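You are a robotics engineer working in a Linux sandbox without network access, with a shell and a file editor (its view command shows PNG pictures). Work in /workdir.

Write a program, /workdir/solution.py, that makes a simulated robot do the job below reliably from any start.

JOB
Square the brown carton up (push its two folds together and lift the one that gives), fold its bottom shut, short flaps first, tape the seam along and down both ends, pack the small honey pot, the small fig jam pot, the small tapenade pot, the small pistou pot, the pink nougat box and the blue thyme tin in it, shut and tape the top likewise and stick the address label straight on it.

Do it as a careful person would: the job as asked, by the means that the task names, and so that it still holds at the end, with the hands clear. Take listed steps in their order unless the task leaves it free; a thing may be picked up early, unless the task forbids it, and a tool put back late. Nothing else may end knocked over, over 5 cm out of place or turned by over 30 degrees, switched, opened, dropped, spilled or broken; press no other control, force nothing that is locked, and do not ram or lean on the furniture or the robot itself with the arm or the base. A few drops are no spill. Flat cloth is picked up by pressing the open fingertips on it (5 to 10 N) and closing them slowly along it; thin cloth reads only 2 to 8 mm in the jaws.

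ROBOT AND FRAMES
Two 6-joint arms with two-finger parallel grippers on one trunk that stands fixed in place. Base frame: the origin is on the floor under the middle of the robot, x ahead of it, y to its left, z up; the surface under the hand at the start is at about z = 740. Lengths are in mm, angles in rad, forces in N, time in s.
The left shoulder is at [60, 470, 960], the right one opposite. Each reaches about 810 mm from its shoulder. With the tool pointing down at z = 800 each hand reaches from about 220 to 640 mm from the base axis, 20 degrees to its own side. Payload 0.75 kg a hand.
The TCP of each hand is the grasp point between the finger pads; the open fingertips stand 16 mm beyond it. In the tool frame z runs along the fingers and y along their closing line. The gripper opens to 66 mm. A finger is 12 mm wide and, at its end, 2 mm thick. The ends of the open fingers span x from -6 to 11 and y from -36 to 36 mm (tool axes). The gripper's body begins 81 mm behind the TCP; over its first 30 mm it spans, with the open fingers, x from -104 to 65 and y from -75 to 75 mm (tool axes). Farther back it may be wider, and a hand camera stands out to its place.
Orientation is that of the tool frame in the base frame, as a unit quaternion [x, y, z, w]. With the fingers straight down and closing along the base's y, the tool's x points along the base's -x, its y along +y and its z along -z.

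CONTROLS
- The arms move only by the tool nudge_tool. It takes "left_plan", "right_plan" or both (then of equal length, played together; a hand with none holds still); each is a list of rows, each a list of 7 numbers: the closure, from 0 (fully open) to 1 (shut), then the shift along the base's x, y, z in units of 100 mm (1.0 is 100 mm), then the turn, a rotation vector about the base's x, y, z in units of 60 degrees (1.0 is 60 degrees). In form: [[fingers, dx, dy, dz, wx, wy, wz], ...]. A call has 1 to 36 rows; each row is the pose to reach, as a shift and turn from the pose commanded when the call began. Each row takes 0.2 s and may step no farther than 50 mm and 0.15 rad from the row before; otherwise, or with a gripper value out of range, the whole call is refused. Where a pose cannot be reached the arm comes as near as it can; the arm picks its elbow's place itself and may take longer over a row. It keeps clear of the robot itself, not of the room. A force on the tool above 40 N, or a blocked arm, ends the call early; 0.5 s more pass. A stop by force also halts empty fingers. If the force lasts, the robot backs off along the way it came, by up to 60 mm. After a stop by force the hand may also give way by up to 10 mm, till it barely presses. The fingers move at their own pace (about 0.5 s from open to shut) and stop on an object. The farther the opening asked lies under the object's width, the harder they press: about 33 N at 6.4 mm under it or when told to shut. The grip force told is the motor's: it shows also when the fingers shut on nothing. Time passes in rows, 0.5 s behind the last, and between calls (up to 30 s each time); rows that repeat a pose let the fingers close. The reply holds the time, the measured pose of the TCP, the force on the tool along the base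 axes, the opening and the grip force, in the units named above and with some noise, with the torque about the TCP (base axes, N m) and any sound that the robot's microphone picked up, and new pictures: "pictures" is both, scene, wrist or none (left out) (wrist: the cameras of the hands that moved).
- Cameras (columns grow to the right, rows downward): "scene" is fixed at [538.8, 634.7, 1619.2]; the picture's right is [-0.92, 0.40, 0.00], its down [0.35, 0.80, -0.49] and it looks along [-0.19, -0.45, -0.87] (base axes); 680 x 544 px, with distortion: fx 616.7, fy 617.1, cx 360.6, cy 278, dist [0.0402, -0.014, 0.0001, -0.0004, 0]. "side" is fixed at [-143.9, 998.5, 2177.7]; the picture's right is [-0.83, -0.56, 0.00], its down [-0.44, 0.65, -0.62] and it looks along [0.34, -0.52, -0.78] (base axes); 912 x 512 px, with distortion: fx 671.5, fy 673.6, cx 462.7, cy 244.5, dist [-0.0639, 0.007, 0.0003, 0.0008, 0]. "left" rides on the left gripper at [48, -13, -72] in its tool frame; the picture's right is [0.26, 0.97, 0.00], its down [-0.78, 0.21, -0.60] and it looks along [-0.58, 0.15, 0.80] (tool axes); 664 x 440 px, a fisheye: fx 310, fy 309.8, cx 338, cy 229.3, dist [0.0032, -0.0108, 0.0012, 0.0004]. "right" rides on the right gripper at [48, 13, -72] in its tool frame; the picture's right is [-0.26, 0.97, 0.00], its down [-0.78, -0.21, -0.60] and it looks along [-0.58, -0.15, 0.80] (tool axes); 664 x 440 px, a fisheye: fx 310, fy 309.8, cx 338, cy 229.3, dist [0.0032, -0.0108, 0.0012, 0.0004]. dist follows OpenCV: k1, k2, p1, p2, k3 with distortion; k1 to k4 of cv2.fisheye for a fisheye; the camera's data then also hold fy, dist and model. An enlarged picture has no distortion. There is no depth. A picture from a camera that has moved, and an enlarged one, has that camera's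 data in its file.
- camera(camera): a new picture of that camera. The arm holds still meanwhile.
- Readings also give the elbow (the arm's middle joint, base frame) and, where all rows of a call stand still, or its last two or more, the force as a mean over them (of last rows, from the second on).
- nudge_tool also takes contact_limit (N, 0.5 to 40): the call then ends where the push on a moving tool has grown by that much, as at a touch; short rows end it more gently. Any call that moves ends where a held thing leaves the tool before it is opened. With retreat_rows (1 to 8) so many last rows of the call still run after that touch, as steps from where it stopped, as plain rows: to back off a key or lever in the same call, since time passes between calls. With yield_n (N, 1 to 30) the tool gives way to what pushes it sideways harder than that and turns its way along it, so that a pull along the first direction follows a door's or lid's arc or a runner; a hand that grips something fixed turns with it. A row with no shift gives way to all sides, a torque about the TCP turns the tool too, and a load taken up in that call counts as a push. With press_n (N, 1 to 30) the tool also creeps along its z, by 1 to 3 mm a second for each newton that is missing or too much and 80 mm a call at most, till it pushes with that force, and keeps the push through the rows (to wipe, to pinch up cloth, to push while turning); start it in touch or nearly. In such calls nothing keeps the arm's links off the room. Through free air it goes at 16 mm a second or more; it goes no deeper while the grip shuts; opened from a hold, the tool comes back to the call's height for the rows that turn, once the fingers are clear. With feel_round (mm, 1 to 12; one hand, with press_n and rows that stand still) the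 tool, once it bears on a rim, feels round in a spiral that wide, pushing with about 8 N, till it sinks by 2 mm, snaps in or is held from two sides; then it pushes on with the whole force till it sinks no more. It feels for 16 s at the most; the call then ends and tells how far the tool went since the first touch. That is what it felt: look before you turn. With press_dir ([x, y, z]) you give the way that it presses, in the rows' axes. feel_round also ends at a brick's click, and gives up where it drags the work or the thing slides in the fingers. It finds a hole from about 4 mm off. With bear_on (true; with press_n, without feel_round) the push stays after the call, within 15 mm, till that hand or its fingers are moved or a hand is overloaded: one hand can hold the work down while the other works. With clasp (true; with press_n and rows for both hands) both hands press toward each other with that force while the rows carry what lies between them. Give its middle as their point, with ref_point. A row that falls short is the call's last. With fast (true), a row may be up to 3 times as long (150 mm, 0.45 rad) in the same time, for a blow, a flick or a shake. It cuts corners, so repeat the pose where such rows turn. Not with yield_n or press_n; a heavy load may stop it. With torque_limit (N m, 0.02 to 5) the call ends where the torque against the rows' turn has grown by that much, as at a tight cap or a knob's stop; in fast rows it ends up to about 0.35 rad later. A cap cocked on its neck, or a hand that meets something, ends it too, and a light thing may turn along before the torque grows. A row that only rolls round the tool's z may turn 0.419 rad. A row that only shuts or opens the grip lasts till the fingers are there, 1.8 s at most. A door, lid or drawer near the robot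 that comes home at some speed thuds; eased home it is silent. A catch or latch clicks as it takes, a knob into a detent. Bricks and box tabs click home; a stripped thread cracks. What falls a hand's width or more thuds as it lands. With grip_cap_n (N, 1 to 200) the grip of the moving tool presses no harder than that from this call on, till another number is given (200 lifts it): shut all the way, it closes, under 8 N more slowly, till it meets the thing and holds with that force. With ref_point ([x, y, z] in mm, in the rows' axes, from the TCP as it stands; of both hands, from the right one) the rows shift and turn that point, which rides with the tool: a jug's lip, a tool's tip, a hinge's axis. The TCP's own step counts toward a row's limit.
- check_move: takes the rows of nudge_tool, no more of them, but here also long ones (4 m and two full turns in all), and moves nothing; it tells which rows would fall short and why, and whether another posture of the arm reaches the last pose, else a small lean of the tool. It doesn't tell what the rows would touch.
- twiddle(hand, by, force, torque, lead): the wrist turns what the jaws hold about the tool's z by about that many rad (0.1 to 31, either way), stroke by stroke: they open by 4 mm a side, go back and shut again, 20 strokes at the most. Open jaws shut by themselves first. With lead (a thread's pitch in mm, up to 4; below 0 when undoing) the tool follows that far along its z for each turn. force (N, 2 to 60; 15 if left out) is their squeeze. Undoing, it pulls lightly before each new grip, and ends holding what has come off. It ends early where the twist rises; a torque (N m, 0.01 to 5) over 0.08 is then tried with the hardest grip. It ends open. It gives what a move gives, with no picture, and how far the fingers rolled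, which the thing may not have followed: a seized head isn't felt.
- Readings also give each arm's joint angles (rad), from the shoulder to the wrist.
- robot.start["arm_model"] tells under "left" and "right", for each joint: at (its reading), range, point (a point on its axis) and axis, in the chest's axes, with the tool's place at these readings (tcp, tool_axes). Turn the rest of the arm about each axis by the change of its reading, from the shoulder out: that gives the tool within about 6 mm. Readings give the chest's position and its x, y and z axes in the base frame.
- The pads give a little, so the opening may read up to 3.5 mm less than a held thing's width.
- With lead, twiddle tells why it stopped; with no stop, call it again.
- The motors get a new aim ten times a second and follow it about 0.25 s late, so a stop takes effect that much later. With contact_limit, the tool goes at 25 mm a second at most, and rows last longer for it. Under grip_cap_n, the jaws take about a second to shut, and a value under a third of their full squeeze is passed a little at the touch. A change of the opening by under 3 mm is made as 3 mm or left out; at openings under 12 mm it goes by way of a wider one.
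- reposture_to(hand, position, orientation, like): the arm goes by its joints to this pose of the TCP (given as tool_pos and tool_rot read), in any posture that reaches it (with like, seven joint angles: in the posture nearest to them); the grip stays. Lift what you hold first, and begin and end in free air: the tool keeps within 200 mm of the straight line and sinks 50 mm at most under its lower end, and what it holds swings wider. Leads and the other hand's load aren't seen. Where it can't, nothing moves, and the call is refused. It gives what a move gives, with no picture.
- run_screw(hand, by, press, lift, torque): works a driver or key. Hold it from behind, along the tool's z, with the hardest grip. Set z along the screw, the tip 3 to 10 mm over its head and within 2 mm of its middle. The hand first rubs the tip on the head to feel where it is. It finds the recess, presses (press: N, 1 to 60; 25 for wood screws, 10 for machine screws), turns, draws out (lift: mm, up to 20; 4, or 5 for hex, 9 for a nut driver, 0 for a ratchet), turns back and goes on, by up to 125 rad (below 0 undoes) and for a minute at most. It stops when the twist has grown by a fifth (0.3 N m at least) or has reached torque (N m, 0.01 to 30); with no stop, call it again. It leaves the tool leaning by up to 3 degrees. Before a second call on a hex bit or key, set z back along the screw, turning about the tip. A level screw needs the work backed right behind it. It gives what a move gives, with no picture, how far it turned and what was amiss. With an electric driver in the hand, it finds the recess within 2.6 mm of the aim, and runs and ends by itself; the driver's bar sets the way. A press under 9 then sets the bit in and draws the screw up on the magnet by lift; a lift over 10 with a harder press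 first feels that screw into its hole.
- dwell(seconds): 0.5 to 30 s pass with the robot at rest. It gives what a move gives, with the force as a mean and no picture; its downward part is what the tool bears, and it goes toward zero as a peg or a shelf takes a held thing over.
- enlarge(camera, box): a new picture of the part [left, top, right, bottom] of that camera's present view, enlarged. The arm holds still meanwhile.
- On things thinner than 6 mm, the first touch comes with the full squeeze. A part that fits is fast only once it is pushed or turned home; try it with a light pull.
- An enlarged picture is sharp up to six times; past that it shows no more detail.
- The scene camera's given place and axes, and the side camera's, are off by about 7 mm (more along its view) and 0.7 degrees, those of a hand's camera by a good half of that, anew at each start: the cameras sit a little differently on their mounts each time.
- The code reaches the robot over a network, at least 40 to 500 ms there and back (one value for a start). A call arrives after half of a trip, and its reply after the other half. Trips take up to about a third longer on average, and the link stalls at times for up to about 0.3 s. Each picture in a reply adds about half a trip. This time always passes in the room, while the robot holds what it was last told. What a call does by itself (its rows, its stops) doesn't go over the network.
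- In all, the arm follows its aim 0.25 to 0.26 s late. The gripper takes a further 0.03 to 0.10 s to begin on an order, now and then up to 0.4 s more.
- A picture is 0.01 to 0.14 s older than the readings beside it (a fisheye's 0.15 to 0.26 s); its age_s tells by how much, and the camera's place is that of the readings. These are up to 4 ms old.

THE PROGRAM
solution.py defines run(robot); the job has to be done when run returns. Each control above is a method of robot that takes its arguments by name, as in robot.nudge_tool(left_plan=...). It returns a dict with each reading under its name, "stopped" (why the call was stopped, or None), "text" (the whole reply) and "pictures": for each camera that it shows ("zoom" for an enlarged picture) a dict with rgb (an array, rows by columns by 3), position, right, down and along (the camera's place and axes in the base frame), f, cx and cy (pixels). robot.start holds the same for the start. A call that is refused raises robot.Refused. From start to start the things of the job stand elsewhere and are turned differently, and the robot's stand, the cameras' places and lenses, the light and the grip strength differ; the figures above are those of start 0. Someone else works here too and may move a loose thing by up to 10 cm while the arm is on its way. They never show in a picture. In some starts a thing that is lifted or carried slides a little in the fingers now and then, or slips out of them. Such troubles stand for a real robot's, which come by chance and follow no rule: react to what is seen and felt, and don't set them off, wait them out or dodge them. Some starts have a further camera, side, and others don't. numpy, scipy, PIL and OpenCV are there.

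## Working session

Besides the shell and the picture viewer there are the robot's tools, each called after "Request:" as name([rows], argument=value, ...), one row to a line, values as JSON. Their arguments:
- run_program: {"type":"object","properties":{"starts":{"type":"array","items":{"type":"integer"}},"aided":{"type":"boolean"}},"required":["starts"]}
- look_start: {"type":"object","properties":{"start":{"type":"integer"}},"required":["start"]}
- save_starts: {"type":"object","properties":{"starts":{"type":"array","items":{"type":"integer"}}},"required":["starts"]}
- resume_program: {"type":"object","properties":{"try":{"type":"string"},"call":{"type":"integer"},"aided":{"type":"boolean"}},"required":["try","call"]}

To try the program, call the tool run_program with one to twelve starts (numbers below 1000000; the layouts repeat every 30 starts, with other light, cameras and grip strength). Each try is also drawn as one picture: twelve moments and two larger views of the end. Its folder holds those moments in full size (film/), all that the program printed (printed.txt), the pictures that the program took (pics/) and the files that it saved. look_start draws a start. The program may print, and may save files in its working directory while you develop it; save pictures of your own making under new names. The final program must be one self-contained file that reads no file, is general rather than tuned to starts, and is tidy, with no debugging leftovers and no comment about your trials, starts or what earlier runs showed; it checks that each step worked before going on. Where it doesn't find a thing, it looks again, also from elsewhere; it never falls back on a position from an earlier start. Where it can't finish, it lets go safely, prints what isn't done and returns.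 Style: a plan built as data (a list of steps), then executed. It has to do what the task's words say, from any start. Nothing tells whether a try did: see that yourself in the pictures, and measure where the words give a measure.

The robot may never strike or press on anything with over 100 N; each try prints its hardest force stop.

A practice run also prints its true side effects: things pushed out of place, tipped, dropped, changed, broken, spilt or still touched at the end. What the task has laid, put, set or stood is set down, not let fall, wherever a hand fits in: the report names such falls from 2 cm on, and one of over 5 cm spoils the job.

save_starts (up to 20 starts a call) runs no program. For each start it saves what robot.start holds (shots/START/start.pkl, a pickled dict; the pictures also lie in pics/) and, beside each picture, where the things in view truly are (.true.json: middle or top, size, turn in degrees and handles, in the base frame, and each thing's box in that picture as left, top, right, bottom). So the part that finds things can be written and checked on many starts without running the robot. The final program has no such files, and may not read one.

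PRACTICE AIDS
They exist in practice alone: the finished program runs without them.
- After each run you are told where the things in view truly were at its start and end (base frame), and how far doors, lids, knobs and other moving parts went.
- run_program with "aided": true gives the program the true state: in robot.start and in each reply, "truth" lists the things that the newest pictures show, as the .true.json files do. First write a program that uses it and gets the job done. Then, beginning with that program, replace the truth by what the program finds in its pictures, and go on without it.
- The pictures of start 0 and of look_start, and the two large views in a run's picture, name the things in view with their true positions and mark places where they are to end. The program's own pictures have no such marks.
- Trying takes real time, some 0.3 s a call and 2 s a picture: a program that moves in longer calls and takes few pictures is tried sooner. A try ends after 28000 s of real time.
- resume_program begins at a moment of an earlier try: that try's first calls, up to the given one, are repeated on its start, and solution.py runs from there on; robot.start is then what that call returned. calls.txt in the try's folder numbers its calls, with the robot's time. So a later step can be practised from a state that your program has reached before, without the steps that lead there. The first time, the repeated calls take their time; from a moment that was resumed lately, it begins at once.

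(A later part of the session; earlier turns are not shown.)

Request:
run_program(starts=[1,2,7,11,14,20,24,26], aided=true)

```text
start 1: the program ran to its end; ended at 850 s after 460 calls; force stops 1, the hardest at 40 N; side effects: pc carton back top is still touched; pc carton front top is still touched; pc gun is still touched; picture: runs/067_start1/film.png
truly, at the start (base frame, mm): brown carton middle [405.0, 110.0, 742.0], turned -94.0 degrees; small honey pot middle [563.0, 401.0, 769.0], turned -116.0 degrees; brown carton inside top [365.0, 113.0, 838.0], turned -94.0 degrees; small fig jam pot middle [525.0, 321.0, 769.0], turned -116.0 degrees; small tapenade pot middle [489.0, 436.0, 769.0], turned -116.0 degrees; small pistou pot middle [451.0, 357.0, 769.0], turned -116.0 degrees; pink nougat box middle [416.0, 472.0, 762.0], turned -116.0 degrees; blue thyme tin middle [377.0, 393.0, 765.0], turned -116.0 degrees; address label middle [487.0, -258.0, 815.0], turned -93.0 degrees; brown carton back wall middle [391.0, -79.0, 752.0], turned to 178.0 degrees (shut 90.0, open 0.0); brown carton back bottom flap middle [297.0, -72.0, 752.0], turned to 0.0 degrees (shut 90.0, open 0.0); brown carton right wall middle [390.0, -89.0, 745.0], turned to 2.0 degrees (shut 90.0, open 0.0); brown carton right bottom flap middle [300.0, -83.0, 745.0], turned to -0.0 degrees (shut 90.0, open 0.0); brown carton left wall middle [405.0, 121.0, 749.0], turned to 2.0 degrees (shut 90.0, open 0.0); brown carton left bottom flap middle [316.0, 127.0, 749.0], turned to 0.0 degrees (shut 90.0, open 0.0); brown carton front bottom flap middle [311.0, 117.0, 742.0], turned to 0.0 degrees (shut 90.0, open 0.0)
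truly, at the end (base frame, mm): brown carton middle [397.0, 74.0, 787.0], turned 0.0 degrees; small honey pot middle [469.0, -57.0, 768.0], turned 121.0 degrees; brown carton inside top [398.0, -23.0, 748.0], turned 0.0 degrees; small fig jam pot middle [471.0, 11.0, 768.0], turned -78.0 degrees; small tapenade pot middle [410.0, -62.0, 768.0], turned -126.0 degrees; small pistou pot middle [411.0, 15.0, 768.0], turned -97.0 degrees; pink nougat box middle [343.0, -51.0, 761.0], turned -90.0 degrees; blue thyme tin middle [343.0, 4.0, 764.0], turned -90.0 degrees; address label middle [487.0, -258.0, 815.0], turned -93.0 degrees; brown carton front top flap middle [398.0, 26.0, 835.0], turned to 87.9 degrees (shut 90.0, open 0.0); brown carton back top flap middle [405.0, -71.0, 833.0], turned to 90.0 degrees (shut 90.0, open 0.0); brown carton left top flap middle [342.0, -22.0, 829.0], turned to 89.8 degrees (shut 90.0, open 0.0); brown carton right top flap middle [460.0, -24.0, 829.0], turned to 89.8 degrees (shut 90.0, open 0.0); red tape gun middle [597.0, -29.0, 896.0], turned 177.0 degrees; brown carton left bottom flap middle [342.0, -22.0, 745.0], turned to 89.8 degrees (shut 90.0, open 0.0); brown carton back wall middle [405.0, -119.0, 787.0], turned to 92.0 degrees (shut 90.0, open 0.0)
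truly, parts that move: brown carton back wall turns from 90 (shut) to 0 (open) degrees: 178 at the start, 45 to 178 on the way, 92 at the end; brown carton back bottom flap turns from 90 (shut) to 0 (open) degrees: 0 at the start, 0 to 90.3 on the way, 90 at the end; brown carton right wall turns from 90 (shut) to 0 (open) degrees: 2 at the start, 2 to 135 on the way, 88 at the end; brown carton right bottom flap turns from 90 (shut) to 0 (open) degrees: -0 at the start, -0 to 121.4 on the way, 89.8 at the end; brown carton left wall turns from 90 (shut) to 0 (open) degrees: 2 at the start, 2 to 135 on the way, 88 at the end; brown carton left bottom flap turns from 90 (shut) to 0 (open) degrees: 0 at the start, 0 to 125.1 on the way, 89.8 at the end; brown carton front bottom flap turns from 90 (shut) to 0 (open) degrees: 0 at the start, -1.3 to 90.3 on the way, 90 at the end; brown carton back top flap turns from 90 (shut) to 0 (open) degrees: 0 at the start, -0.8 to 90.3 on the way, 90 at the end
[0] #0 [1] #56 [2] #65 [3] #80   carton off [-3,4,0,-4] [0,0,0,0] 
[4] #100   carton off [-3,-1,-2,-2] [0,0,0,0] 
[5] #116   carton off [-1,1,0,-1] [66,64,0,0] 
[6] #130   carton off [-7,0,1,2] [66,63,0,0] 
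[7] #143   carton off [-2,9,-1,2] [90,90,87,90] 
[8] #177 [9] #190   carton off [0,-4,0,2] [90,90,90,90] 
[10] #221 [11] #226 [12] #226   carton off [2,1,2,0] [0,0,0,1] 
[13] #241   carton off [7,0,-1,-2] [0,0,0,1] 
[14] #255   carton off [2,2,0,-2] [1,0,1,1] 
[15] #266   in [-3,2,21] 124.0 0
[16] #286   in [5,2,21] -77.0 0
[17] #306   in [2,1,21] -116.0 0
[18] #326   in [3,4,21] -96.0 0
[19] #346   in [3,3,14] -88.0 0
[20] #367   in [5,1,17] -89.0 0
[21] #388   carton off [0,-1,0,-2] [58,55,1,1] 
[22] #402   carton off [2,3,0,-2] [58,55,1,1] 
[23] #413   carton off [0,-3,0,-2] [90,90,88,90] 
[24] #444 [25] #457    #460 STOPPED stopped in row 4 (right hand): the force on the tool passed its limit at 40 N (the readings are from after the
TROUBLE 25 460 a move was stopped: stopped in row 4 (right hand): the force on the tool passed its limit at 40 N (the readings are from after the stop); the commanded pose is now the measured one ['tape', 'leg', 'go']

start 2: the program ran to its end; ended at 631 s after 297 calls; force stops 0; side effects: none; picture: runs/067_start2/film.png
truly, at the start (base frame, mm): brown carton middle [457.0, 126.0, 742.0], turned -86.0 degrees; small honey pot middle [547.0, 310.0, 769.0], turned 156.0 degrees; brown carton inside top [417.0, 123.0, 838.0], turned -86.0 degrees; small fig jam pot middle [467.0, 345.0, 769.0], turned 156.0 degrees; small tapenade pot middle [580.0, 385.0, 769.0], turned 156.0 degrees; small pistou pot middle [500.0, 420.0, 769.0], turned 156.0 degrees; pink nougat box middle [613.0, 460.0, 762.0], turned 156.0 degrees; blue thyme tin middle [532.0, 495.0, 765.0], turned 156.0 degrees; address label middle [564.0, -255.0, 815.0], turned -95.0 degrees; brown carton back bottom flap middle [376.0,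 -70.0, 752.0], turned to 0.0 degrees (shut 90.0, open 0.0); brown carton back wall middle [470.0, -64.0, 752.0], turned to 178.0 degrees (shut 90.0, open 0.0); brown carton left bottom flap middle [366.0, 130.0, 749.0], turned to 0.0 degrees (shut 90.0, open 0.0); brown carton front bottom flap middle [363.0, 119.0, 742.0], turned to 0.0 degrees (shut 90.0, open 0.0); brown carton left wall middle [456.0, 136.0, 749.0], turned to 2.0 degrees (shut 90.0, open 0.0); preserves board middle [540.0, 403.0, 744.0], turned 156.0 degrees; brown carton back top flap middle [563.0, -57.0, 752.0], turned to 0.0 degrees (shut 90.0, open 0.0)
truly, at the end (base frame, mm): brown carton middle [391.0, 171.0, 787.0], turned 0.0 degrees; small honey pot middle [457.0, 44.0, 768.0], turned 37.0 degrees; small fig jam pot middle [467.0, 345.0, 769.0], turned 155.0 degrees; small tapenade pot middle [580.0, 385.0, 769.0], turned 156.0 degrees; small pistou pot middle [500.0, 420.0, 769.0], turned 156.0 degrees; pink nougat box middle [613.0, 460.0, 762.0], turned 156.0 degrees; blue thyme tin middle [532.0, 495.0, 765.0], turned 156.0 degrees; address label middle [564.0, -255.0, 815.0], turned -95.0 degrees; brown carton front top flap middle [391.0, 170.0, 881.0], turned to 0.9 degrees (shut 90.0, open 0.0); preserves board middle [540.0, 403.0, 744.0], turned 156.0 degrees; brown carton back top flap middle [398.0, -22.0, 881.0], turned to 0.8 degrees (shut 90.0, open 0.0); brown carton right top flap middle [500.0, 74.0, 877.0], turned to 1.0 degrees (shut 90.0, open 0.0); brown carton front bottom flap middle [391.0, 122.0, 742.0], turned to 90.1 degrees (shut 90.0, open 0.0); brown carton left top flap middle [287.0, 74.0, 877.0], turned to 0.0 degrees (shut 90.0, open 0.0); brown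 carton right wall middle [501.0, 74.0, 787.0], turned to 88.1 degrees (shut 90.0, open 0.0); brown carton right bottom flap middle [453.0, 72.0, 746.0], turned to 89.9 degrees (shut 90.0, open 0.0)
truly, parts that move: brown carton back bottom flap turns from 90 (shut) to 0 (open) degrees: 0 at the start, -0.1 to 90.3 on the way, 90.1 at the end; brown carton back wall turns from 90 (shut) to 0 (open) degrees: 178 at the start, 45 to 178 on the way, 91.9 at the end; brown carton left bottom flap turns from 90 (shut) to 0 (open) degrees: 0 at the start, 0 to 125.7 on the way, 89.9 at the end; brown carton front bottom flap turns from 90 (shut) to 0 (open) degrees: 0 at the start, -0.5 to 90.3 on the way, 90.1 at the end; brown carton left wall turns from 90 (shut) to 0 (open) degrees: 2 at the start, 2 to 135 on the way, 88.1 at the end; brown carton back top flap turns from 90 (shut) to 0 (open) degrees: 0 at the start, -0.7 to 0.9 on the way, 0.8 at the end; brown carton left top flap turns from 90 (shut) to 0 (open) degrees: 0 at the start, 0 to 0 on the way, 0 at the end; brown carton right bottom flap turns from 90 (shut) to 0 (open) degrees: -0 at the start, -0 to 122.9 on the way, 89.9 at the end
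[0] #0 [1] #56 [2] #65 [3] #80   carton off [-1,6,0,-5] [0,0,0,0] 
[4] #100   carton off [-2,-2,0,-1] [0,0,0,0] 
[5] #116   carton off [-3,0,0,0] [67,65,0,0] 
[6] #130   carton off [-3,-2,1,2] [67,65,0,0] 
[7] #143   carton off [-5,10,-1,2] [90,90,88,90] 
[8] #177 [9] #190   carton off [0,-3,0,2] [90,90,90,90] 
[10] #221 [11] #226 [12] #226   carton off [1,1,3,0] [0,0,0,1] 
[13] #240   carton off [5,0,0,-2] [0,0,0,1] 
[14] #255   carton off [-1,3,0,-2] [1,0,1,1] 
[15] #266   in [-2,1,21] 37.0 0
[16] #286    #297 STOPPED stopped in row 5 (left hand): the held thing left the tool; the commanded pose is now the measured one
TROUBLE 16 297 a move was stopped: stopped in row 5 (left hand): the held thing left the tool; the commanded pose is now the measured one ['pack', 'go']

start 7: the program ran to its end; ended at 983 s after 529 calls; force stops 0; side effects: none; picture: runs/067_start7/film.png
truly, at the start (base frame, mm): brown carton middle [390.0, 75.0, 742.0], turned -90.0 degrees; small honey pot middle [499.0, 408.0, 769.0], turned -88.0 degrees; brown carton inside top [350.0, 75.0, 838.0], turned -90.0 degrees; small fig jam pot middle [503.0, 320.0, 769.0], turned -88.0 degrees; small tapenade pot middle [417.0, 405.0, 769.0], turned -88.0 degrees; small pistou pot middle [421.0, 317.0, 769.0], turned -88.0 degrees; pink nougat box middle [335.0, 402.0, 762.0], turned -88.0 degrees; blue thyme tin middle [339.0, 314.0, 765.0], turned -88.0 degrees; address label middle [442.0, -315.0, 815.0], turned -90.0 degrees; brown carton left wall middle [390.0, 85.0, 749.0], turned to 2.0 degrees (shut 90.0, open 0.0); brown carton left bottom flap middle [300.0, 85.0, 749.0], turned to 0.0 degrees (shut 90.0, open 0.0); brown carton front bottom flap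 middle [296.0, 75.0, 742.0], turned to 0.0 degrees (shut 90.0, open 0.0); brown carton back wall middle [390.0, -115.0, 752.0], turned to 178.0 degrees (shut 90.0, open 0.0); brown carton back bottom flap middle [296.0, -115.0, 752.0], turned to 0.0 degrees (shut 90.0, open 0.0); brown carton left top flap middle [480.0, 85.0, 749.0], turned to 0.0 degrees (shut 90.0, open 0.0); brown carton front top flap middle [484.0, 75.0, 742.0], turned to 0.0 degrees (shut 90.0, open 0.0)
truly, at the end (base frame, mm): brown carton middle [396.0, 65.0, 787.0], turned 0.0 degrees; small honey pot middle [468.0, -73.0, 768.0], turned 131.0 degrees; small fig jam pot middle [471.0, 2.0, 768.0], turned -67.0 degrees; small tapenade pot middle [408.0, -71.0, 768.0], turned -98.0 degrees; small pistou pot middle [410.0, 5.0, 768.0], turned -87.0 degrees; pink nougat box middle [339.0, -61.0, 761.0], turned -90.0 degrees; blue thyme tin middle [338.0, -6.0, 764.0], turned -92.0 degrees; address label middle [398.0, 5.0, 835.0], turned -91.0 degrees; label feeder middle [470.0, -315.0, 777.0], turned -90.0 degrees; preserves board middle [419.0, 361.0, 744.0], turned -88.0 degrees; red tape gun middle [395.0, -448.0, 769.0], turned 0.0 degrees; brown carton back wall middle [401.0, -128.0, 787.0], turned to 92.0 degrees (shut 90.0, open 0.0); brown carton back top flap middle [402.0, -80.0, 833.0], turned to 90.2 degrees (shut 90.0, open 0.0); brown carton left top flap middle [340.0, -30.0, 829.0], turned to 90.0 degrees (shut 90.0, open 0.0); brown carton front top flap middle [396.0, 17.0, 833.0], turned to 90.2 degrees (shut 90.0, open 0.0); brown carton right top flap middle [458.0, -33.0, 829.0], turned to 90.0 degrees (shut 90.0, open 0.0)
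truly, parts that move: brown carton left wall turns from 90 (shut) to 0 (open) degrees: 2 at the start, 2 to 135 on the way, 88 at the end; brown carton left bottom flap turns from 90 (shut) to 0 (open) degrees: 0 at the start, 0 to 124.2 on the way, 89.8 at the end; brown carton front bottom flap turns from 90 (shut) to 0 (open) degrees: 0 at the start, -1 to 90.3 on the way, 90 at the end; brown carton back wall turns from 90 (shut) to 0 (open) degrees: 178 at the start, 45 to 178 on the way, 92 at the end; brown carton back bottom flap turns from 90 (shut) to 0 (open) degrees: 0 at the start, -0.2 to 90.3 on the way, 90 at the end; brown carton left top flap turns from 90 (shut) to 0 (open) degrees: 0 at the start, 0 to 105.9 on the way, 90 at the end; brown carton front top flap turns from 90 (shut) to 0 (open) degrees: 0 at the start, 0 to 90.2 on the way, 90.2 at the end; brown carton back top flap turns from 90 (shut) to 0 (open) degrees: 0 at the start, -0.2 to 90.3 on the way, 90.2 at the end
[0] #0 [1] #57 [2] #66 [3] #81   carton off [1,5,0,-4] [0,0,0,0] 
[4] #101   carton off [0,-1,-1,-1] [0,0,1,0] 
[5] #116   carton off [0,0,0,-1] [65,65,1,0] 
[6] #130   carton off [-1,-3,1,2] [65,64,0,0] 
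[7] #143   carton off [-5,11,0,2] [90,90,87,90] 
[8] #176 [9] #189   carton off [0,-4,0,2] [90,90,90,90] 
[10] #220 [11] #225 [12] #225   carton off [2,1,3,0] [0,0,0,1] 
[13] #239   carton off [8,0,0,-2] [0,0,0,1] 
[14] #255   carton off [2,3,0,-2] [1,0,1,1] 
[15] #266   in [0,-1,21] 132.0 0
[16] #286   in [7,3,21] -67.0 0
[17] #306   in [3,0,21] -88.0 0
[18] #326   in [4,4,21] -87.0 0
[19] #346   in [1,1,14] -90.0 0
[20] #367   in [1,-2,17] -92.0 0
[21] #388   carton off [0,0,0,-2] [57,55,0,0] 
[22] #402   carton off [3,1,0,-2] [57,55,0,0] 
[23] #413   carton off [1,-3,0,-2] [90,90,88,90] 
[24] #444 [25] #457   carton off [0,0,0,-2] [90,90,90,90] 
[26] #488 [27] #493   label off [-1,-1,-1] z 0.25 tilt 0
[28] #525 [end] #529 983s

start 11: the program ran to its end; ended at 875 s after 394 calls; force stops 1, the hardest at 40 N; side effects: pc carton left top is still touched; pc carton right top is still touched; picture: runs/067_start11/film.png
truly, at the start (base frame, mm): brown carton middle [445.0, 127.0, 742.0], turned -85.0 degrees; small honey pot middle [465.0, 363.0, 769.0], turned 133.0 degrees; brown carton inside top [406.0, 124.0, 838.0], turned -85.0 degrees; small fig jam pot middle [406.0, 427.0, 769.0], turned 133.0 degrees; small tapenade pot middle [525.0, 418.0, 769.0], turned 133.0 degrees; small pistou pot middle [466.0, 483.0, 769.0], turned 133.0 degrees; pink nougat box middle [586.0, 474.0, 762.0], turned 133.0 degrees; blue thyme tin middle [526.0, 539.0, 765.0], turned 133.0 degrees; address label middle [552.0, -251.0, 815.0], turned -88.0 degrees; brown carton left bottom flap middle [355.0, 130.0, 749.0], turned to 0.0 degrees (shut 90.0, open 0.0); brown carton front bottom flap middle [352.0, 120.0, 742.0], turned to 0.0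 degrees (shut 90.0, open 0.0); brown carton back bottom flap middle [368.0, -70.0, 752.0], turned to 0.0 degrees (shut 90.0, open 0.0); brown carton left wall middle [445.0, 138.0, 749.0], turned to 2.0 degrees (shut 90.0, open 0.0); brown carton back wall middle [461.0, -62.0, 752.0], turned to 178.0 degrees (shut 90.0, open 0.0); brown carton left top flap middle [534.0, 145.0, 749.0], turned to 0.0 degrees (shut 90.0, open 0.0); brown carton front top flap middle [539.0, 135.0, 742.0], turned to 0.0 degrees (shut 90.0, open 0.0)
truly, at the end (base frame, mm): brown carton middle [399.0, 178.0, 787.0], turned -2.0 degrees; small honey pot middle [463.0, 43.0, 768.0], turned 28.0 degrees; brown carton inside top [395.0, 81.0, 748.0], turned -2.0 degrees; small fig jam pot middle [465.0, 110.0, 768.0], turned 130.0 degrees; small tapenade pot middle [407.0, 38.0, 768.0], turned 7.0 degrees; small pistou pot middle [404.0, 118.0, 768.0], turned 129.0 degrees; pink nougat box middle [336.0, 56.0, 761.0], turned -92.0 degrees; blue thyme tin middle [335.0, 112.0, 764.0], turned 86.0 degrees; address label middle [552.0, -251.0, 815.0], turned -88.0 degrees; brown carton right top flap middle [461.0, 77.0, 850.0], turned to 64.1 degrees (shut 90.0, open 0.0); brown carton left top flap middle [333.0, 85.0, 854.0], turned to 59.5 degrees (shut 90.0, open 0.0); brown carton left wall middle [291.0, 85.0, 787.0], turned to 88.3 degrees (shut 90.0, open 0.0); brown carton right wall middle [505.0, 76.0, 787.0], turned to 88.3 degrees (shut 90.0, open 0.0); brown carton front top flap middle [399.0, 177.0, 881.0], turned to 1.2 degrees (shut 90.0, open 0.0); brown carton left bottom flap middle [339.0, 85.0, 745.0], turned to 89.8 degrees (shut 90.0, open 0.0); brown carton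 right bottom flap middle [456.0, 77.0, 745.0], turned to 89.8 degrees (shut 90.0, open 0.0)
truly, parts that move: brown carton left bottom flap turns from 90 (shut) to 0 (open) degrees: 0 at the start, 0 to 124.2 on the way, 89.8 at the end; brown carton front bottom flap turns from 90 (shut) to 0 (open) degrees: 0 at the start, -1.7 to 90.3 on the way, 90 at the end; brown carton back bottom flap turns from 90 (shut) to 0 (open) degrees: 0 at the start, -0.1 to 90.3 on the way, 90 at the end; brown carton left wall turns from 90 (shut) to 0 (open) degrees: 2 at the start, 2 to 135 on the way, 88.3 at the end; brown carton back wall turns from 90 (shut) to 0 (open) degrees: 178 at the start, 45 to 178 on the way, 91.7 at the end; brown carton left top flap turns from 90 (shut) to 0 (open) degrees: 0 at the start, 0 to 59.6 on the way, 59.5 at the end; brown carton front top flap turns from 90 (shut) to 0 (open) degrees: 0 at the start, 0 to 2 on the way, 1.2 at the end; brown carton back top flap turns from 90 (shut) to 0 (open) degrees: 0 at the start, -0.8 to 1.3 on the way, 0.6 at the end
[0] #0 [1] #56 [2] #65 [3] #80   carton off [-1,5,-1,-5] [0,0,0,0] 
[4] #100   carton off [-2,0,0,0] [0,0,0,0] 
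[5] #115   carton off [-2,1,0,0] [67,66,0,0] 
[6] #129   carton off [-7,-1,0,2] [67,65,-1,0] 
[7] #142   carton off [-17,15,-1,2] [90,90,87,90] 
[8] #175 [9] #188   carton off [0,-5,0,2] [90,90,90,90] 
[10] #219 [11] #224 [12] #224   carton off [2,2,2,0] [0,0,0,1] 
[13] #239   carton off [5,0,0,-2] [0,0,0,1] 
[14] #253   carton off [-1,3,0,-2] [1,0,0,1] 
[15] #264   in [-4,2,21] 32.0 0
[16] #284   in [1,1,21] 133.0 0
[17] #304   in [2,4,21] 13.0 0
[18] #324   in [-2,4,21] 132.0 0
[19] #344   in [-1,4,14] -88.0 0
[20] #365   in [-2,1,17] 89.0 0
[21] #386    #394 STOPPED stopped in row 22 (left hand): the force on the tool passed its limit at 40 N (the readings are from after the
TROUBLE 21 394 a move was stopped: stopped in row 22 (left hand): the force on the tool passed its limit at 40 N (the readings are from after the stop); the commanded pose is now the measured one ['fold_short', 'go']

start 14: the program ran to its end; ended at 1099 s after 530 calls; force stops 0; side effects: none; picture: runs/067_start14/film.png
truly, at the start (base frame, mm): brown carton middle [440.0, 125.0, 742.0], turned -90.0 degrees; small honey pot middle [389.0, 308.0, 769.0], turned 91.0 degrees; brown carton inside top [400.0, 125.0, 838.0], turned -90.0 degrees; small fig jam pot middle [389.0, 396.0, 769.0], turned 91.0 degrees; small tapenade pot middle [471.0, 309.0, 769.0], turned 91.0 degrees; small pistou pot middle [471.0, 397.0, 769.0], turned 91.0 degrees; pink nougat box middle [553.0, 310.0, 762.0], turned 91.0 degrees; blue thyme tin middle [553.0, 398.0, 765.0], turned 91.0 degrees; address label middle [492.0, -265.0, 815.0], turned -90.0 degrees; brown carton back bottom flap middle [346.0, -65.0, 752.0], turned to 0.0 degrees (shut 90.0, open 0.0); brown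 carton right bottom flap middle [350.0, -75.0, 745.0], turned to -0.0 degrees (shut 90.0, open 0.0); brown carton left bottom flap middle [350.0, 135.0, 749.0], turned to 0.0 degrees (shut 90.0, open 0.0); brown carton front bottom flap middle [346.0, 125.0, 742.0], turned to 0.0 degrees (shut 90.0, open 0.0); brown carton back wall middle [440.0, -65.0, 752.0], turned to 178.0 degrees (shut 90.0, open 0.0); preserves board middle [471.0, 353.0, 744.0], turned 91.0 degrees; brown carton right wall middle [440.0, -75.0, 745.0], turned to 2.0 degrees (shut 90.0, open 0.0)
truly, at the end (base frame, mm): brown carton middle [399.0, 61.0, 787.0], turned 0.0 degrees; small honey pot middle [473.0, -79.0, 768.0], turned 36.0 degrees; brown carton inside top [399.0, -36.0, 748.0], turned 0.0 degrees; small fig jam pot middle [468.0, -1.0, 768.0], turned 91.0 degrees; small tapenade pot middle [406.0, -72.0, 768.0], turned -1.0 degrees; small pistou pot middle [412.0, 1.0, 768.0], turned 92.0 degrees; pink nougat box middle [333.0, -66.0, 761.0], turned -97.0 degrees; blue thyme tin middle [341.0, -5.0, 764.0], turned 89.0 degrees; address label middle [400.0, 1.0, 835.0], turned -90.0 degrees; red tape gun middle [448.0, -394.0, 769.0], turned 2.0 degrees; preserves board middle [471.0, 353.0, 744.0], turned 91.0 degrees; label feeder middle [520.0, -265.0, 777.0], turned -90.0 degrees; brown carton back wall middle [402.0, -133.0, 787.0], turned to 91.2 degrees (shut 90.0, open 0.0); brown carton back top flap middle [402.0, -85.0, 833.0], turned to 90.1 degrees (shut 90.0, open 0.0); brown carton left top flap middle [342.0, -35.0, 829.0], turned to 89.9 degrees (shut 90.0, open 0.0); brown carton front top flap middle [399.0, 12.0, 833.0], turned to 90.1 degrees (shut 90.0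, open 0.0)
truly, parts that move: brown carton back bottom flap turns from 90 (shut) to 0 (open) degrees: 0 at the start, -0.1 to 90.3 on the way, 90 at the end; brown carton right bottom flap turns from 90 (shut) to 0 (open) degrees: -0 at the start, -0 to 124.6 on the way, 89.8 at the end; brown carton left bottom flap turns from 90 (shut) to 0 (open) degrees: 0 at the start, 0 to 124.4 on the way, 89.8 at the end; brown carton front bottom flap turns from 90 (shut) to 0 (open) degrees: 0 at the start, -1.2 to 90.4 on the way, 90 at the end; brown carton back wall turns from 90 (shut) to 0 (open) degrees: 178 at the start, 45 to 178 on the way, 91.2 at the end; brown carton right wall turns from 90 (shut) to 0 (open) degrees: 2 at the start, 2 to 135 on the way, 88.8 at the end; brown carton back top flap turns from 90 (shut) to 0 (open) degrees: 0 at the start, -0.8 to 90.3 on the way, 90.1 at the end; brown carton right top flap turns from 90 (shut) to 0 (open) degrees: -0 at the start, -0 to 107.4 on the way, 89.9 at the end
[0] #0 [1] #56 [2] #65 [3] #80   carton off [-4,6,0,-5] [0,0,0,0] 
[4] #100   carton off [-2,0,-2,-2] [0,0,0,0] 
[5] #115   carton off [-3,0,0,-1] [66,66,1,0] 
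[6] #128   carton off [-3,-3,0,2] [66,66,-1,0] 
[7] #141   carton off [-15,12,-1,1] [90,90,87,90] 
[8] #174 [9] #187   carton off [0,-4,0,1] [90,90,90,90] 
[10] #218 [11] #223 [12] #223   carton off [2,2,2,0] [0,0,0,1] 
[13] #238   carton off [7,2,0,-1] [0,0,0,1] 
[14] #253   carton off [1,4,0,-1] [1,0,1,1] 
[15] #264   in [0,-1,21] 30.0 0
[16] #285   in [1,4,21] 91.0 0
[17] #305   in [-2,2,21] 12.0 0
[18] #325   in [3,4,21] 92.0 0
[19] #345   in [-5,3,14] -90.0 0
[20] #368   in [1,3,17] 89.0 0
[21] #389   carton off [0,-1,0,-1] [56,55,1,1] 
[22] #403   carton off [4,1,0,-1] [56,55,1,1] 
[23] #414   carton off [2,-3,0,-1] [90,90,88,90] 
[24] #445 [25] #458   carton off [0,0,0,-1] [90,90,90,90] 
[26] #489 [27] #494   label off [-1,-1,0] z 0.25 tilt 0
[28] #526 [end] #530 1098s

start 20: the program ran to its end; ended at 787 s after 395 calls; force stops 1, the hardest at 40 N; side effects: pc carton left top is still touched; pc carton right top is still touched; picture: runs/067_start20/film.png
truly, at the start (base frame, mm): brown carton middle [397.0, 91.0, 742.0], turned -82.0 degrees; small honey pot middle [548.0, 367.0, 769.0], turned -95.0 degrees; brown carton inside top [358.0, 86.0, 838.0], turned -82.0 degrees; small fig jam pot middle [541.0, 279.0, 769.0], turned -95.0 degrees; small tapenade pot middle [467.0, 374.0, 769.0], turned -95.0 degrees; small pistou pot middle [459.0, 286.0, 769.0], turned -95.0 degrees; pink nougat box middle [385.0, 381.0, 762.0], turned -95.0 degrees; blue thyme tin middle [378.0, 293.0, 765.0], turned -95.0 degrees; address label middle [519.0, -304.0, 815.0], turned -85.0 degrees; brown carton back bottom flap middle [329.0, -109.0, 752.0], turned to 0.0 degrees (shut 90.0, open 0.0); brown carton back wall middle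 [422.0, -97.0, 752.0], turned to 178.0 degrees (shut 90.0, open 0.0); brown carton left bottom flap middle [307.0, 89.0, 749.0], turned to 0.0 degrees (shut 90.0, open 0.0); brown carton front bottom flap middle [304.0, 79.0, 742.0], turned to 0.0 degrees (shut 90.0, open 0.0); brown carton left wall middle [396.0, 101.0, 749.0], turned to 2.0 degrees (shut 90.0, open 0.0); brown carton back top flap middle [515.0, -85.0, 752.0], turned to 0.0 degrees (shut 90.0, open 0.0); preserves board middle [463.0, 330.0, 744.0], turned -95.0 degrees
truly, at the end (base frame, mm): brown carton middle [410.0, 179.0, 787.0], turned -3.0 degrees; small honey pot middle [479.0, 44.0, 768.0], turned -139.0 degrees; brown carton inside top [404.0, 82.0, 748.0], turned -3.0 degrees; small fig jam pot middle [477.0, 112.0, 768.0], turned -59.0 degrees; small tapenade pot middle [411.0, 45.0, 768.0], turned -113.0 degrees; small pistou pot middle [420.0, 118.0, 768.0], turned -38.0 degrees; pink nougat box middle [345.0, 57.0, 761.0], turned -92.0 degrees; blue thyme tin middle [348.0, 113.0, 764.0], turned -93.0 degrees; address label middle [519.0, -304.0, 815.0], turned -85.0 degrees; brown carton right top flap middle [470.0, 77.0, 850.0], turned to 64.0 degrees (shut 90.0, open 0.0); brown carton left top flap middle [340.0, 87.0, 857.0], turned to 54.6 degrees (shut 90.0, open 0.0); brown carton left wall middle [300.0, 89.0, 787.0], turned to 88.1 degrees (shut 90.0, open 0.0); brown carton right wall middle [514.0, 76.0, 787.0], turned to 88.1 degrees (shut 90.0, open 0.0); brown carton front top flap middle [410.0, 178.0, 881.0], turned to 0.9 degrees (shut 90.0, open 0.0); brown carton right bottom flap middle [465.0, 77.0, 745.0], turned to 89.8 degrees (shut 90.0, open 0.0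); brown carton left bottom flap middle [348.0, 87.0, 745.0], turned to 89.8 degrees (shut 90.0, open 0.0)
truly, parts that move: brown carton back bottom flap turns from 90 (shut) to 0 (open) degrees: 0 at the start, -0.5 to 90.3 on the way, 90 at the end; brown carton back wall turns from 90 (shut) to 0 (open) degrees: 178 at the start, 45 to 178 on the way, 91.9 at the end; brown carton left bottom flap turns from 90 (shut) to 0 (open) degrees: 0 at the start, 0 to 124.9 on the way, 89.8 at the end; brown carton front bottom flap turns from 90 (shut) to 0 (open) degrees: 0 at the start, -1.4 to 90.3 on the way, 90 at the end; brown carton left wall turns from 90 (shut) to 0 (open) degrees: 2 at the start, 2 to 135 on the way, 88.1 at the end; brown carton back top flap turns from 90 (shut) to 0 (open) degrees: 0 at the start, -0.8 to 0.9 on the way, 0.6 at the end; brown carton left top flap turns from 90 (shut) to 0 (open) degrees: 0 at the start, 0 to 54.7 on the way, 54.6 at the end; brown carton right bottom flap turns from 90 (shut) to 0 (open) degrees: -0 at the start, -0 to 121.7 on the way, 89.8 at the end
[0] #0 [1] #56 [2] #65 [3] #80   carton off [-4,5,-1,-5] [0,0,0,0] 
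[4] #100   carton off [-3,0,-2,-2] [0,0,0,0] 
[5] #115   carton off [-1,0,0,-2] [66,65,0,0] 
[6] #128   carton off [-8,-1,0,1] [66,64,-1,0] 
[7] #141   carton off [-6,13,0,2] [90,90,87,90] 
[8] #175 [9] #188   carton off [0,-3,0,2] [90,90,90,90] 
[10] #219 [11] #224 [12] #224   carton off [0,2,1,0] [0,0,0,1] 
[13] #238   carton off [6,2,-1,-2] [0,0,0,1] 
[14] #254   carton off [1,3,0,-2] [1,0,1,1] 
[15] #265   in [3,3,21] -135.0 0
[16] #285   in [3,2,21] -55.0 0
[17] #305   in [0,3,21] -94.0 0
[18] #325   in [3,4,21] -34.0 4
[19] #345   in [0,1,14] -88.0 0
[20] #366   in [2,0,17] -89.0 0
[21] #387    #395 STOPPED stopped in row 22 (left hand): the force on the tool passed its limit at 40 N (the readings are from after the
TROUBLE 21 395 a move was stopped: stopped in row 22 (left hand): the force on the tool passed its limit at 40 N (the readings are from after the stop); the commanded pose is now the measured one ['fold_short', 'go']

start 24: the program ran to its end; ended at 859 s after 402 calls; force stops 0; side effects: none; picture: runs/067_start24/film.png
truly, at the start (base frame, mm): brown carton middle [403.0, 68.0, 742.0], turned -86.0 degrees; small honey pot middle [315.0, 296.0, 769.0], turned 104.0 degrees; brown carton inside top [364.0, 65.0, 838.0], turned -86.0 degrees; small fig jam pot middle [294.0, 381.0, 769.0], turned 104.0 degrees; small tapenade pot middle [395.0, 315.0, 769.0], turned 104.0 degrees; small pistou pot middle [374.0, 401.0, 769.0], turned 104.0 degrees; pink nougat box middle [474.0, 335.0, 762.0], turned 104.0 degrees; blue thyme tin middle [454.0, 420.0, 765.0], turned 104.0 degrees; address label middle [451.0, -292.0, 815.0], turned -103.0 degrees; brown carton left bottom flap middle [313.0, 72.0, 749.0], turned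 to 0.0 degrees (shut 90.0, open 0.0); brown carton front bottom flap middle [309.0, 61.0, 742.0], turned to 0.0 degrees (shut 90.0, open 0.0); brown carton left wall middle [402.0, 78.0, 749.0], turned to 2.0 degrees (shut 90.0, open 0.0); brown carton back bottom flap middle [323.0, -128.0, 752.0], turned to 0.0 degrees (shut 90.0, open 0.0); brown carton back wall middle [417.0, -121.0, 752.0], turned to 178.0 degrees (shut 90.0, open 0.0); brown carton right bottom flap middle [328.0, -138.0, 745.0], turned to -0.0 degrees (shut 90.0, open 0.0); brown carton right wall middle [418.0, -131.0, 745.0], turned to 2.0 degrees (shut 90.0, open 0.0)
truly, at the end (base frame, mm): brown carton middle [408.0, 169.0, 787.0], turned -3.0 degrees; small honey pot middle [473.0, 32.0, 768.0], turned 21.0 degrees; small fig jam pot middle [474.0, 101.0, 768.0], turned 61.0 degrees; small tapenade pot middle [409.0, 32.0, 768.0], turned -12.0 degrees; small pistou pot middle [419.0, 109.0, 768.0], turned 102.0 degrees; pink nougat box middle [339.0, 45.0, 761.0], turned -94.0 degrees; blue thyme tin middle [348.0, 102.0, 764.0], turned 87.0 degrees; address label middle [451.0, -292.0, 815.0], turned -103.0 degrees; brown carton left top flap middle [323.0, 78.0, 871.0], turned to 30.9 degrees (shut 90.0, open 0.0); brown carton front top flap middle [408.0, 168.0, 881.0], turned to 0.7 degrees (shut 90.0, open 0.0); brown carton left wall middle [298.0, 78.0, 787.0], turned to 88.1 degrees (shut 90.0, open 0.0); brown carton back top flap middle [402.0, -24.0, 881.0], turned to 0.4 degrees (shut 90.0, open 0.0); brown carton left bottom flap middle [347.0, 77.0, 745.0], turned to 89.8 degrees (shut 90.0, open 0.0); brown carton right top flap middle [484.0, 67.0, 868.0], turned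 to 35.8 degrees (shut 90.0, open 0.0); brown carton back wall middle [402.0, -25.0, 787.0], turned to 91.9 degrees (shut 90.0, open 0.0); brown carton front bottom flap middle [405.0, 121.0, 742.0], turned to 90.0 degrees (shut 90.0, open 0.0)
truly, parts that move: brown carton left bottom flap turns from 90 (shut) to 0 (open) degrees: 0 at the start, 0 to 124.1 on the way, 89.8 at the end; brown carton front bottom flap turns from 90 (shut) to 0 (open) degrees: 0 at the start, -1.3 to 90.4 on the way, 90 at the end; brown carton left wall turns from 90 (shut) to 0 (open) degrees: 2 at the start, 2 to 135 on the way, 88.1 at the end; brown carton back bottom flap turns from 90 (shut) to 0 (open) degrees: 0 at the start, -0.1 to 90.3 on the way, 90 at the end; brown carton back wall turns from 90 (shut) to 0 (open) degrees: 178 at the start, 45 to 178 on the way, 91.9 at the end; brown carton right bottom flap turns from 90 (shut) to 0 (open) degrees: -0 at the start, -0 to 123.8 on the way, 89.8 at the end; brown carton right wall turns from 90 (shut) to 0 (open) degrees: 2 at the start, 2 to 135 on the way, 88.1 at the end; brown carton back top flap turns from 90 (shut) to 0 (open) degrees: 0 at the start, -0.8 to 0.9 on the way, 0.4 at the end
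[0] #0 [1] #56 [2] #65 [3] #80   carton off [0,6,0,-5] [0,0,0,0] 
[4] #100   carton off [-1,0,-1,-2] [0,0,0,0] 
[5] #115   carton off [-2,1,0,-2] [66,66,0,0] 
[6] #128   carton off [-6,-2,1,2] [66,66,0,0] 
[7] #141   carton off [-9,13,0,2] [90,90,87,90] 
[8] #175 [9] #188   carton off [0,-3,0,2] [90,90,90,90] 
[10] #219 [11] #224 [12] #224   carton off [3,2,2,0] [0,0,0,0] 
[13] #238   carton off [7,1,1,-2] [0,0,0,0] 
[14] #254   carton off [0,3,1,-2] [1,0,1,0] 
[15] #265   in [0,0,21] 24.0 0
[16] #286   in [2,2,21] 64.0 0
[17] #306   in [-1,-1,21] 5.0 0
[18] #326   in [5,4,21] 105.0 0
[19] #346   in [-4,0,14] -91.0 0
[20] #367   in [3,0,17] 89.0 0
[21] #388   carton off [4,0,-3,-1] [36,31,1,0] 
TROUBLE 21 402 the short flaps do not stay bent ['fold_short']

start 26: the program ran to its end; ended at 1145 s after 529 calls; force stops 0; side effects: none; picture: runs/067_start26/film.png
truly, at the start (base frame, mm): brown carton middle [391.0, 127.0, 742.0], turned -91.0 degrees; small honey pot middle [511.0, 495.0, 769.0], turned -41.0 degrees; brown carton inside top [351.0, 128.0, 838.0], turned -91.0 degrees; small fig jam pot middle [577.0, 437.0, 769.0], turned -41.0 degrees; small tapenade pot middle [457.0, 433.0, 769.0], turned -41.0 degrees; small pistou pot middle [523.0, 375.0, 769.0], turned -41.0 degrees; pink nougat box middle [403.0, 371.0, 762.0], turned -41.0 degrees; blue thyme tin middle [470.0, 313.0, 765.0], turned -41.0 degrees; address label middle [487.0, -255.0, 815.0], turned -88.0 degrees; brown carton back bottom flap middle [294.0, -61.0, 752.0], turned to 0.0 degrees (shut 90.0, open 0.0); brown carton right bottom flap middle [298.0, -72.0, 745.0], turned to -0.0 degrees (shut 90.0, open 0.0); brown carton left bottom flap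 middle [301.0, 139.0, 749.0], turned to 0.0 degrees (shut 90.0, open 0.0); brown carton front bottom flap middle [297.0, 129.0, 742.0], turned to 0.0 degrees (shut 90.0, open 0.0); brown carton back wall middle [388.0, -63.0, 752.0], turned to 178.0 degrees (shut 90.0, open 0.0); brown carton left wall middle [391.0, 137.0, 749.0], turned to 2.0 degrees (shut 90.0, open 0.0); preserves board middle [490.0, 404.0, 744.0], turned -41.0 degrees
truly, at the end (base frame, mm): brown carton middle [396.0, 64.0, 787.0], turned -1.0 degrees; small honey pot middle [472.0, -71.0, 768.0], turned -122.0 degrees; brown carton inside top [395.0, -33.0, 748.0], turned -1.0 degrees; small fig jam pot middle [470.0, -3.0, 768.0], turned -42.0 degrees; small tapenade pot middle [410.0, -78.0, 768.0], turned 13.0 degrees; small pistou pot middle [409.0, 4.0, 768.0], turned -41.0 degrees; pink nougat box middle [335.0, -65.0, 761.0], turned -97.0 degrees; blue thyme tin middle [340.0, -5.0, 764.0], turned -91.0 degrees; address label middle [396.0, 4.0, 835.0], turned -90.0 degrees; red tape gun middle [429.0, -397.0, 769.0], turned -1.0 degrees; label feeder middle [515.0, -254.0, 777.0], turned -88.0 degrees; preserves board middle [490.0, 404.0, 744.0], turned -41.0 degrees; brown carton back wall middle [400.0, -130.0, 787.0], turned to 91.9 degrees (shut 90.0, open 0.0); brown carton back top flap middle [400.0, -81.0, 833.0], turned to 90.1 degrees (shut 90.0, open 0.0); brown carton left top flap middle [339.0, -31.0, 829.0], turned to 89.9 degrees (shut 90.0, open 0.0); brown carton front top flap middle [395.0, 16.0, 833.0], turned to 90.1 degrees (shut 90.0, open 0.0)
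truly, parts that move: brown carton back bottom flap turns from 90 (shut) to 0 (open) degrees: 0 at the start, -0.1 to 90.3 on the way, 90 at the end; brown carton right bottom flap turns from 90 (shut) to 0 (open) degrees: -0 at the start, -0 to 123.5 on the way, 89.8 at the end; brown carton left bottom flap turns from 90 (shut) to 0 (open) degrees: 0 at the start, 0 to 124.6 on the way, 89.8 at the end; brown carton front bottom flap turns from 90 (shut) to 0 (open) degrees: 0 at the start, -0.6 to 90.4 on the way, 90 at the end; brown carton back wall turns from 90 (shut) to 0 (open) degrees: 178 at the start, 45 to 178 on the way, 91.9 at the end; brown carton left wall turns from 90 (shut) to 0 (open) degrees: 2 at the start, 2 to 135 on the way, 88.1 at the end; brown carton back top flap turns from 90 (shut) to 0 (open) degrees: 0 at the start, -0.8 to 90.3 on the way, 90.1 at the end; brown carton right wall turns from 90 (shut) to 0 (open) degrees: 2 at the start, 2 to 91 on the way, 88.1 at the end
[0] #0 [1] #56 [2] #65 [3] #80   carton off [1,4,0,-5] [0,0,0,0] 
[4] #100   carton off [-2,-1,-1,-1] [0,0,0,0] 
[5] #116   carton off [-1,0,0,-1] [66,66,1,0] 
[6] #130   carton off [-1,-3,1,2] [66,66,0,0] 
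[7] #143   carton off [-11,14,1,2] [90,90,87,90] 
[8] #176 [9] #189   carton off [0,-3,0,2] [90,90,90,90] 
[10] #220 [11] #225 [12] #225   carton off [4,1,3,0] [0,0,0,1] 
[13] #240   carton off [7,-1,0,-2] [0,0,0,1] 
[14] #254   carton off [0,2,1,-2] [1,0,1,1] 
[15] #265   in [4,-1,21] -120.0 0
[16] #285   in [6,-1,21] -41.0 0
[17] #305   in [3,0,21] 20.0 0
[18] #325   in [3,3,21] -40.0 0
[19] #345   in [1,1,14] -90.0 0
[20] #366   in [4,1,17] -90.0 0
[21] #387   carton off [0,0,0,-2] [58,56,1,1] 
[22] #401   carton off [2,1,0,-2] [58,56,1,1] 
[23] #412   carton off [2,-4,0,-2] [90,90,88,90] 
[24] #444 [25] #457   carton off [0,0,0,-2] [90,90,90,90] 
[26] #488 [27] #493   label off [-2,-1,1] z 0.25 tilt 0
[28] #525 [end] #529 1145s
```

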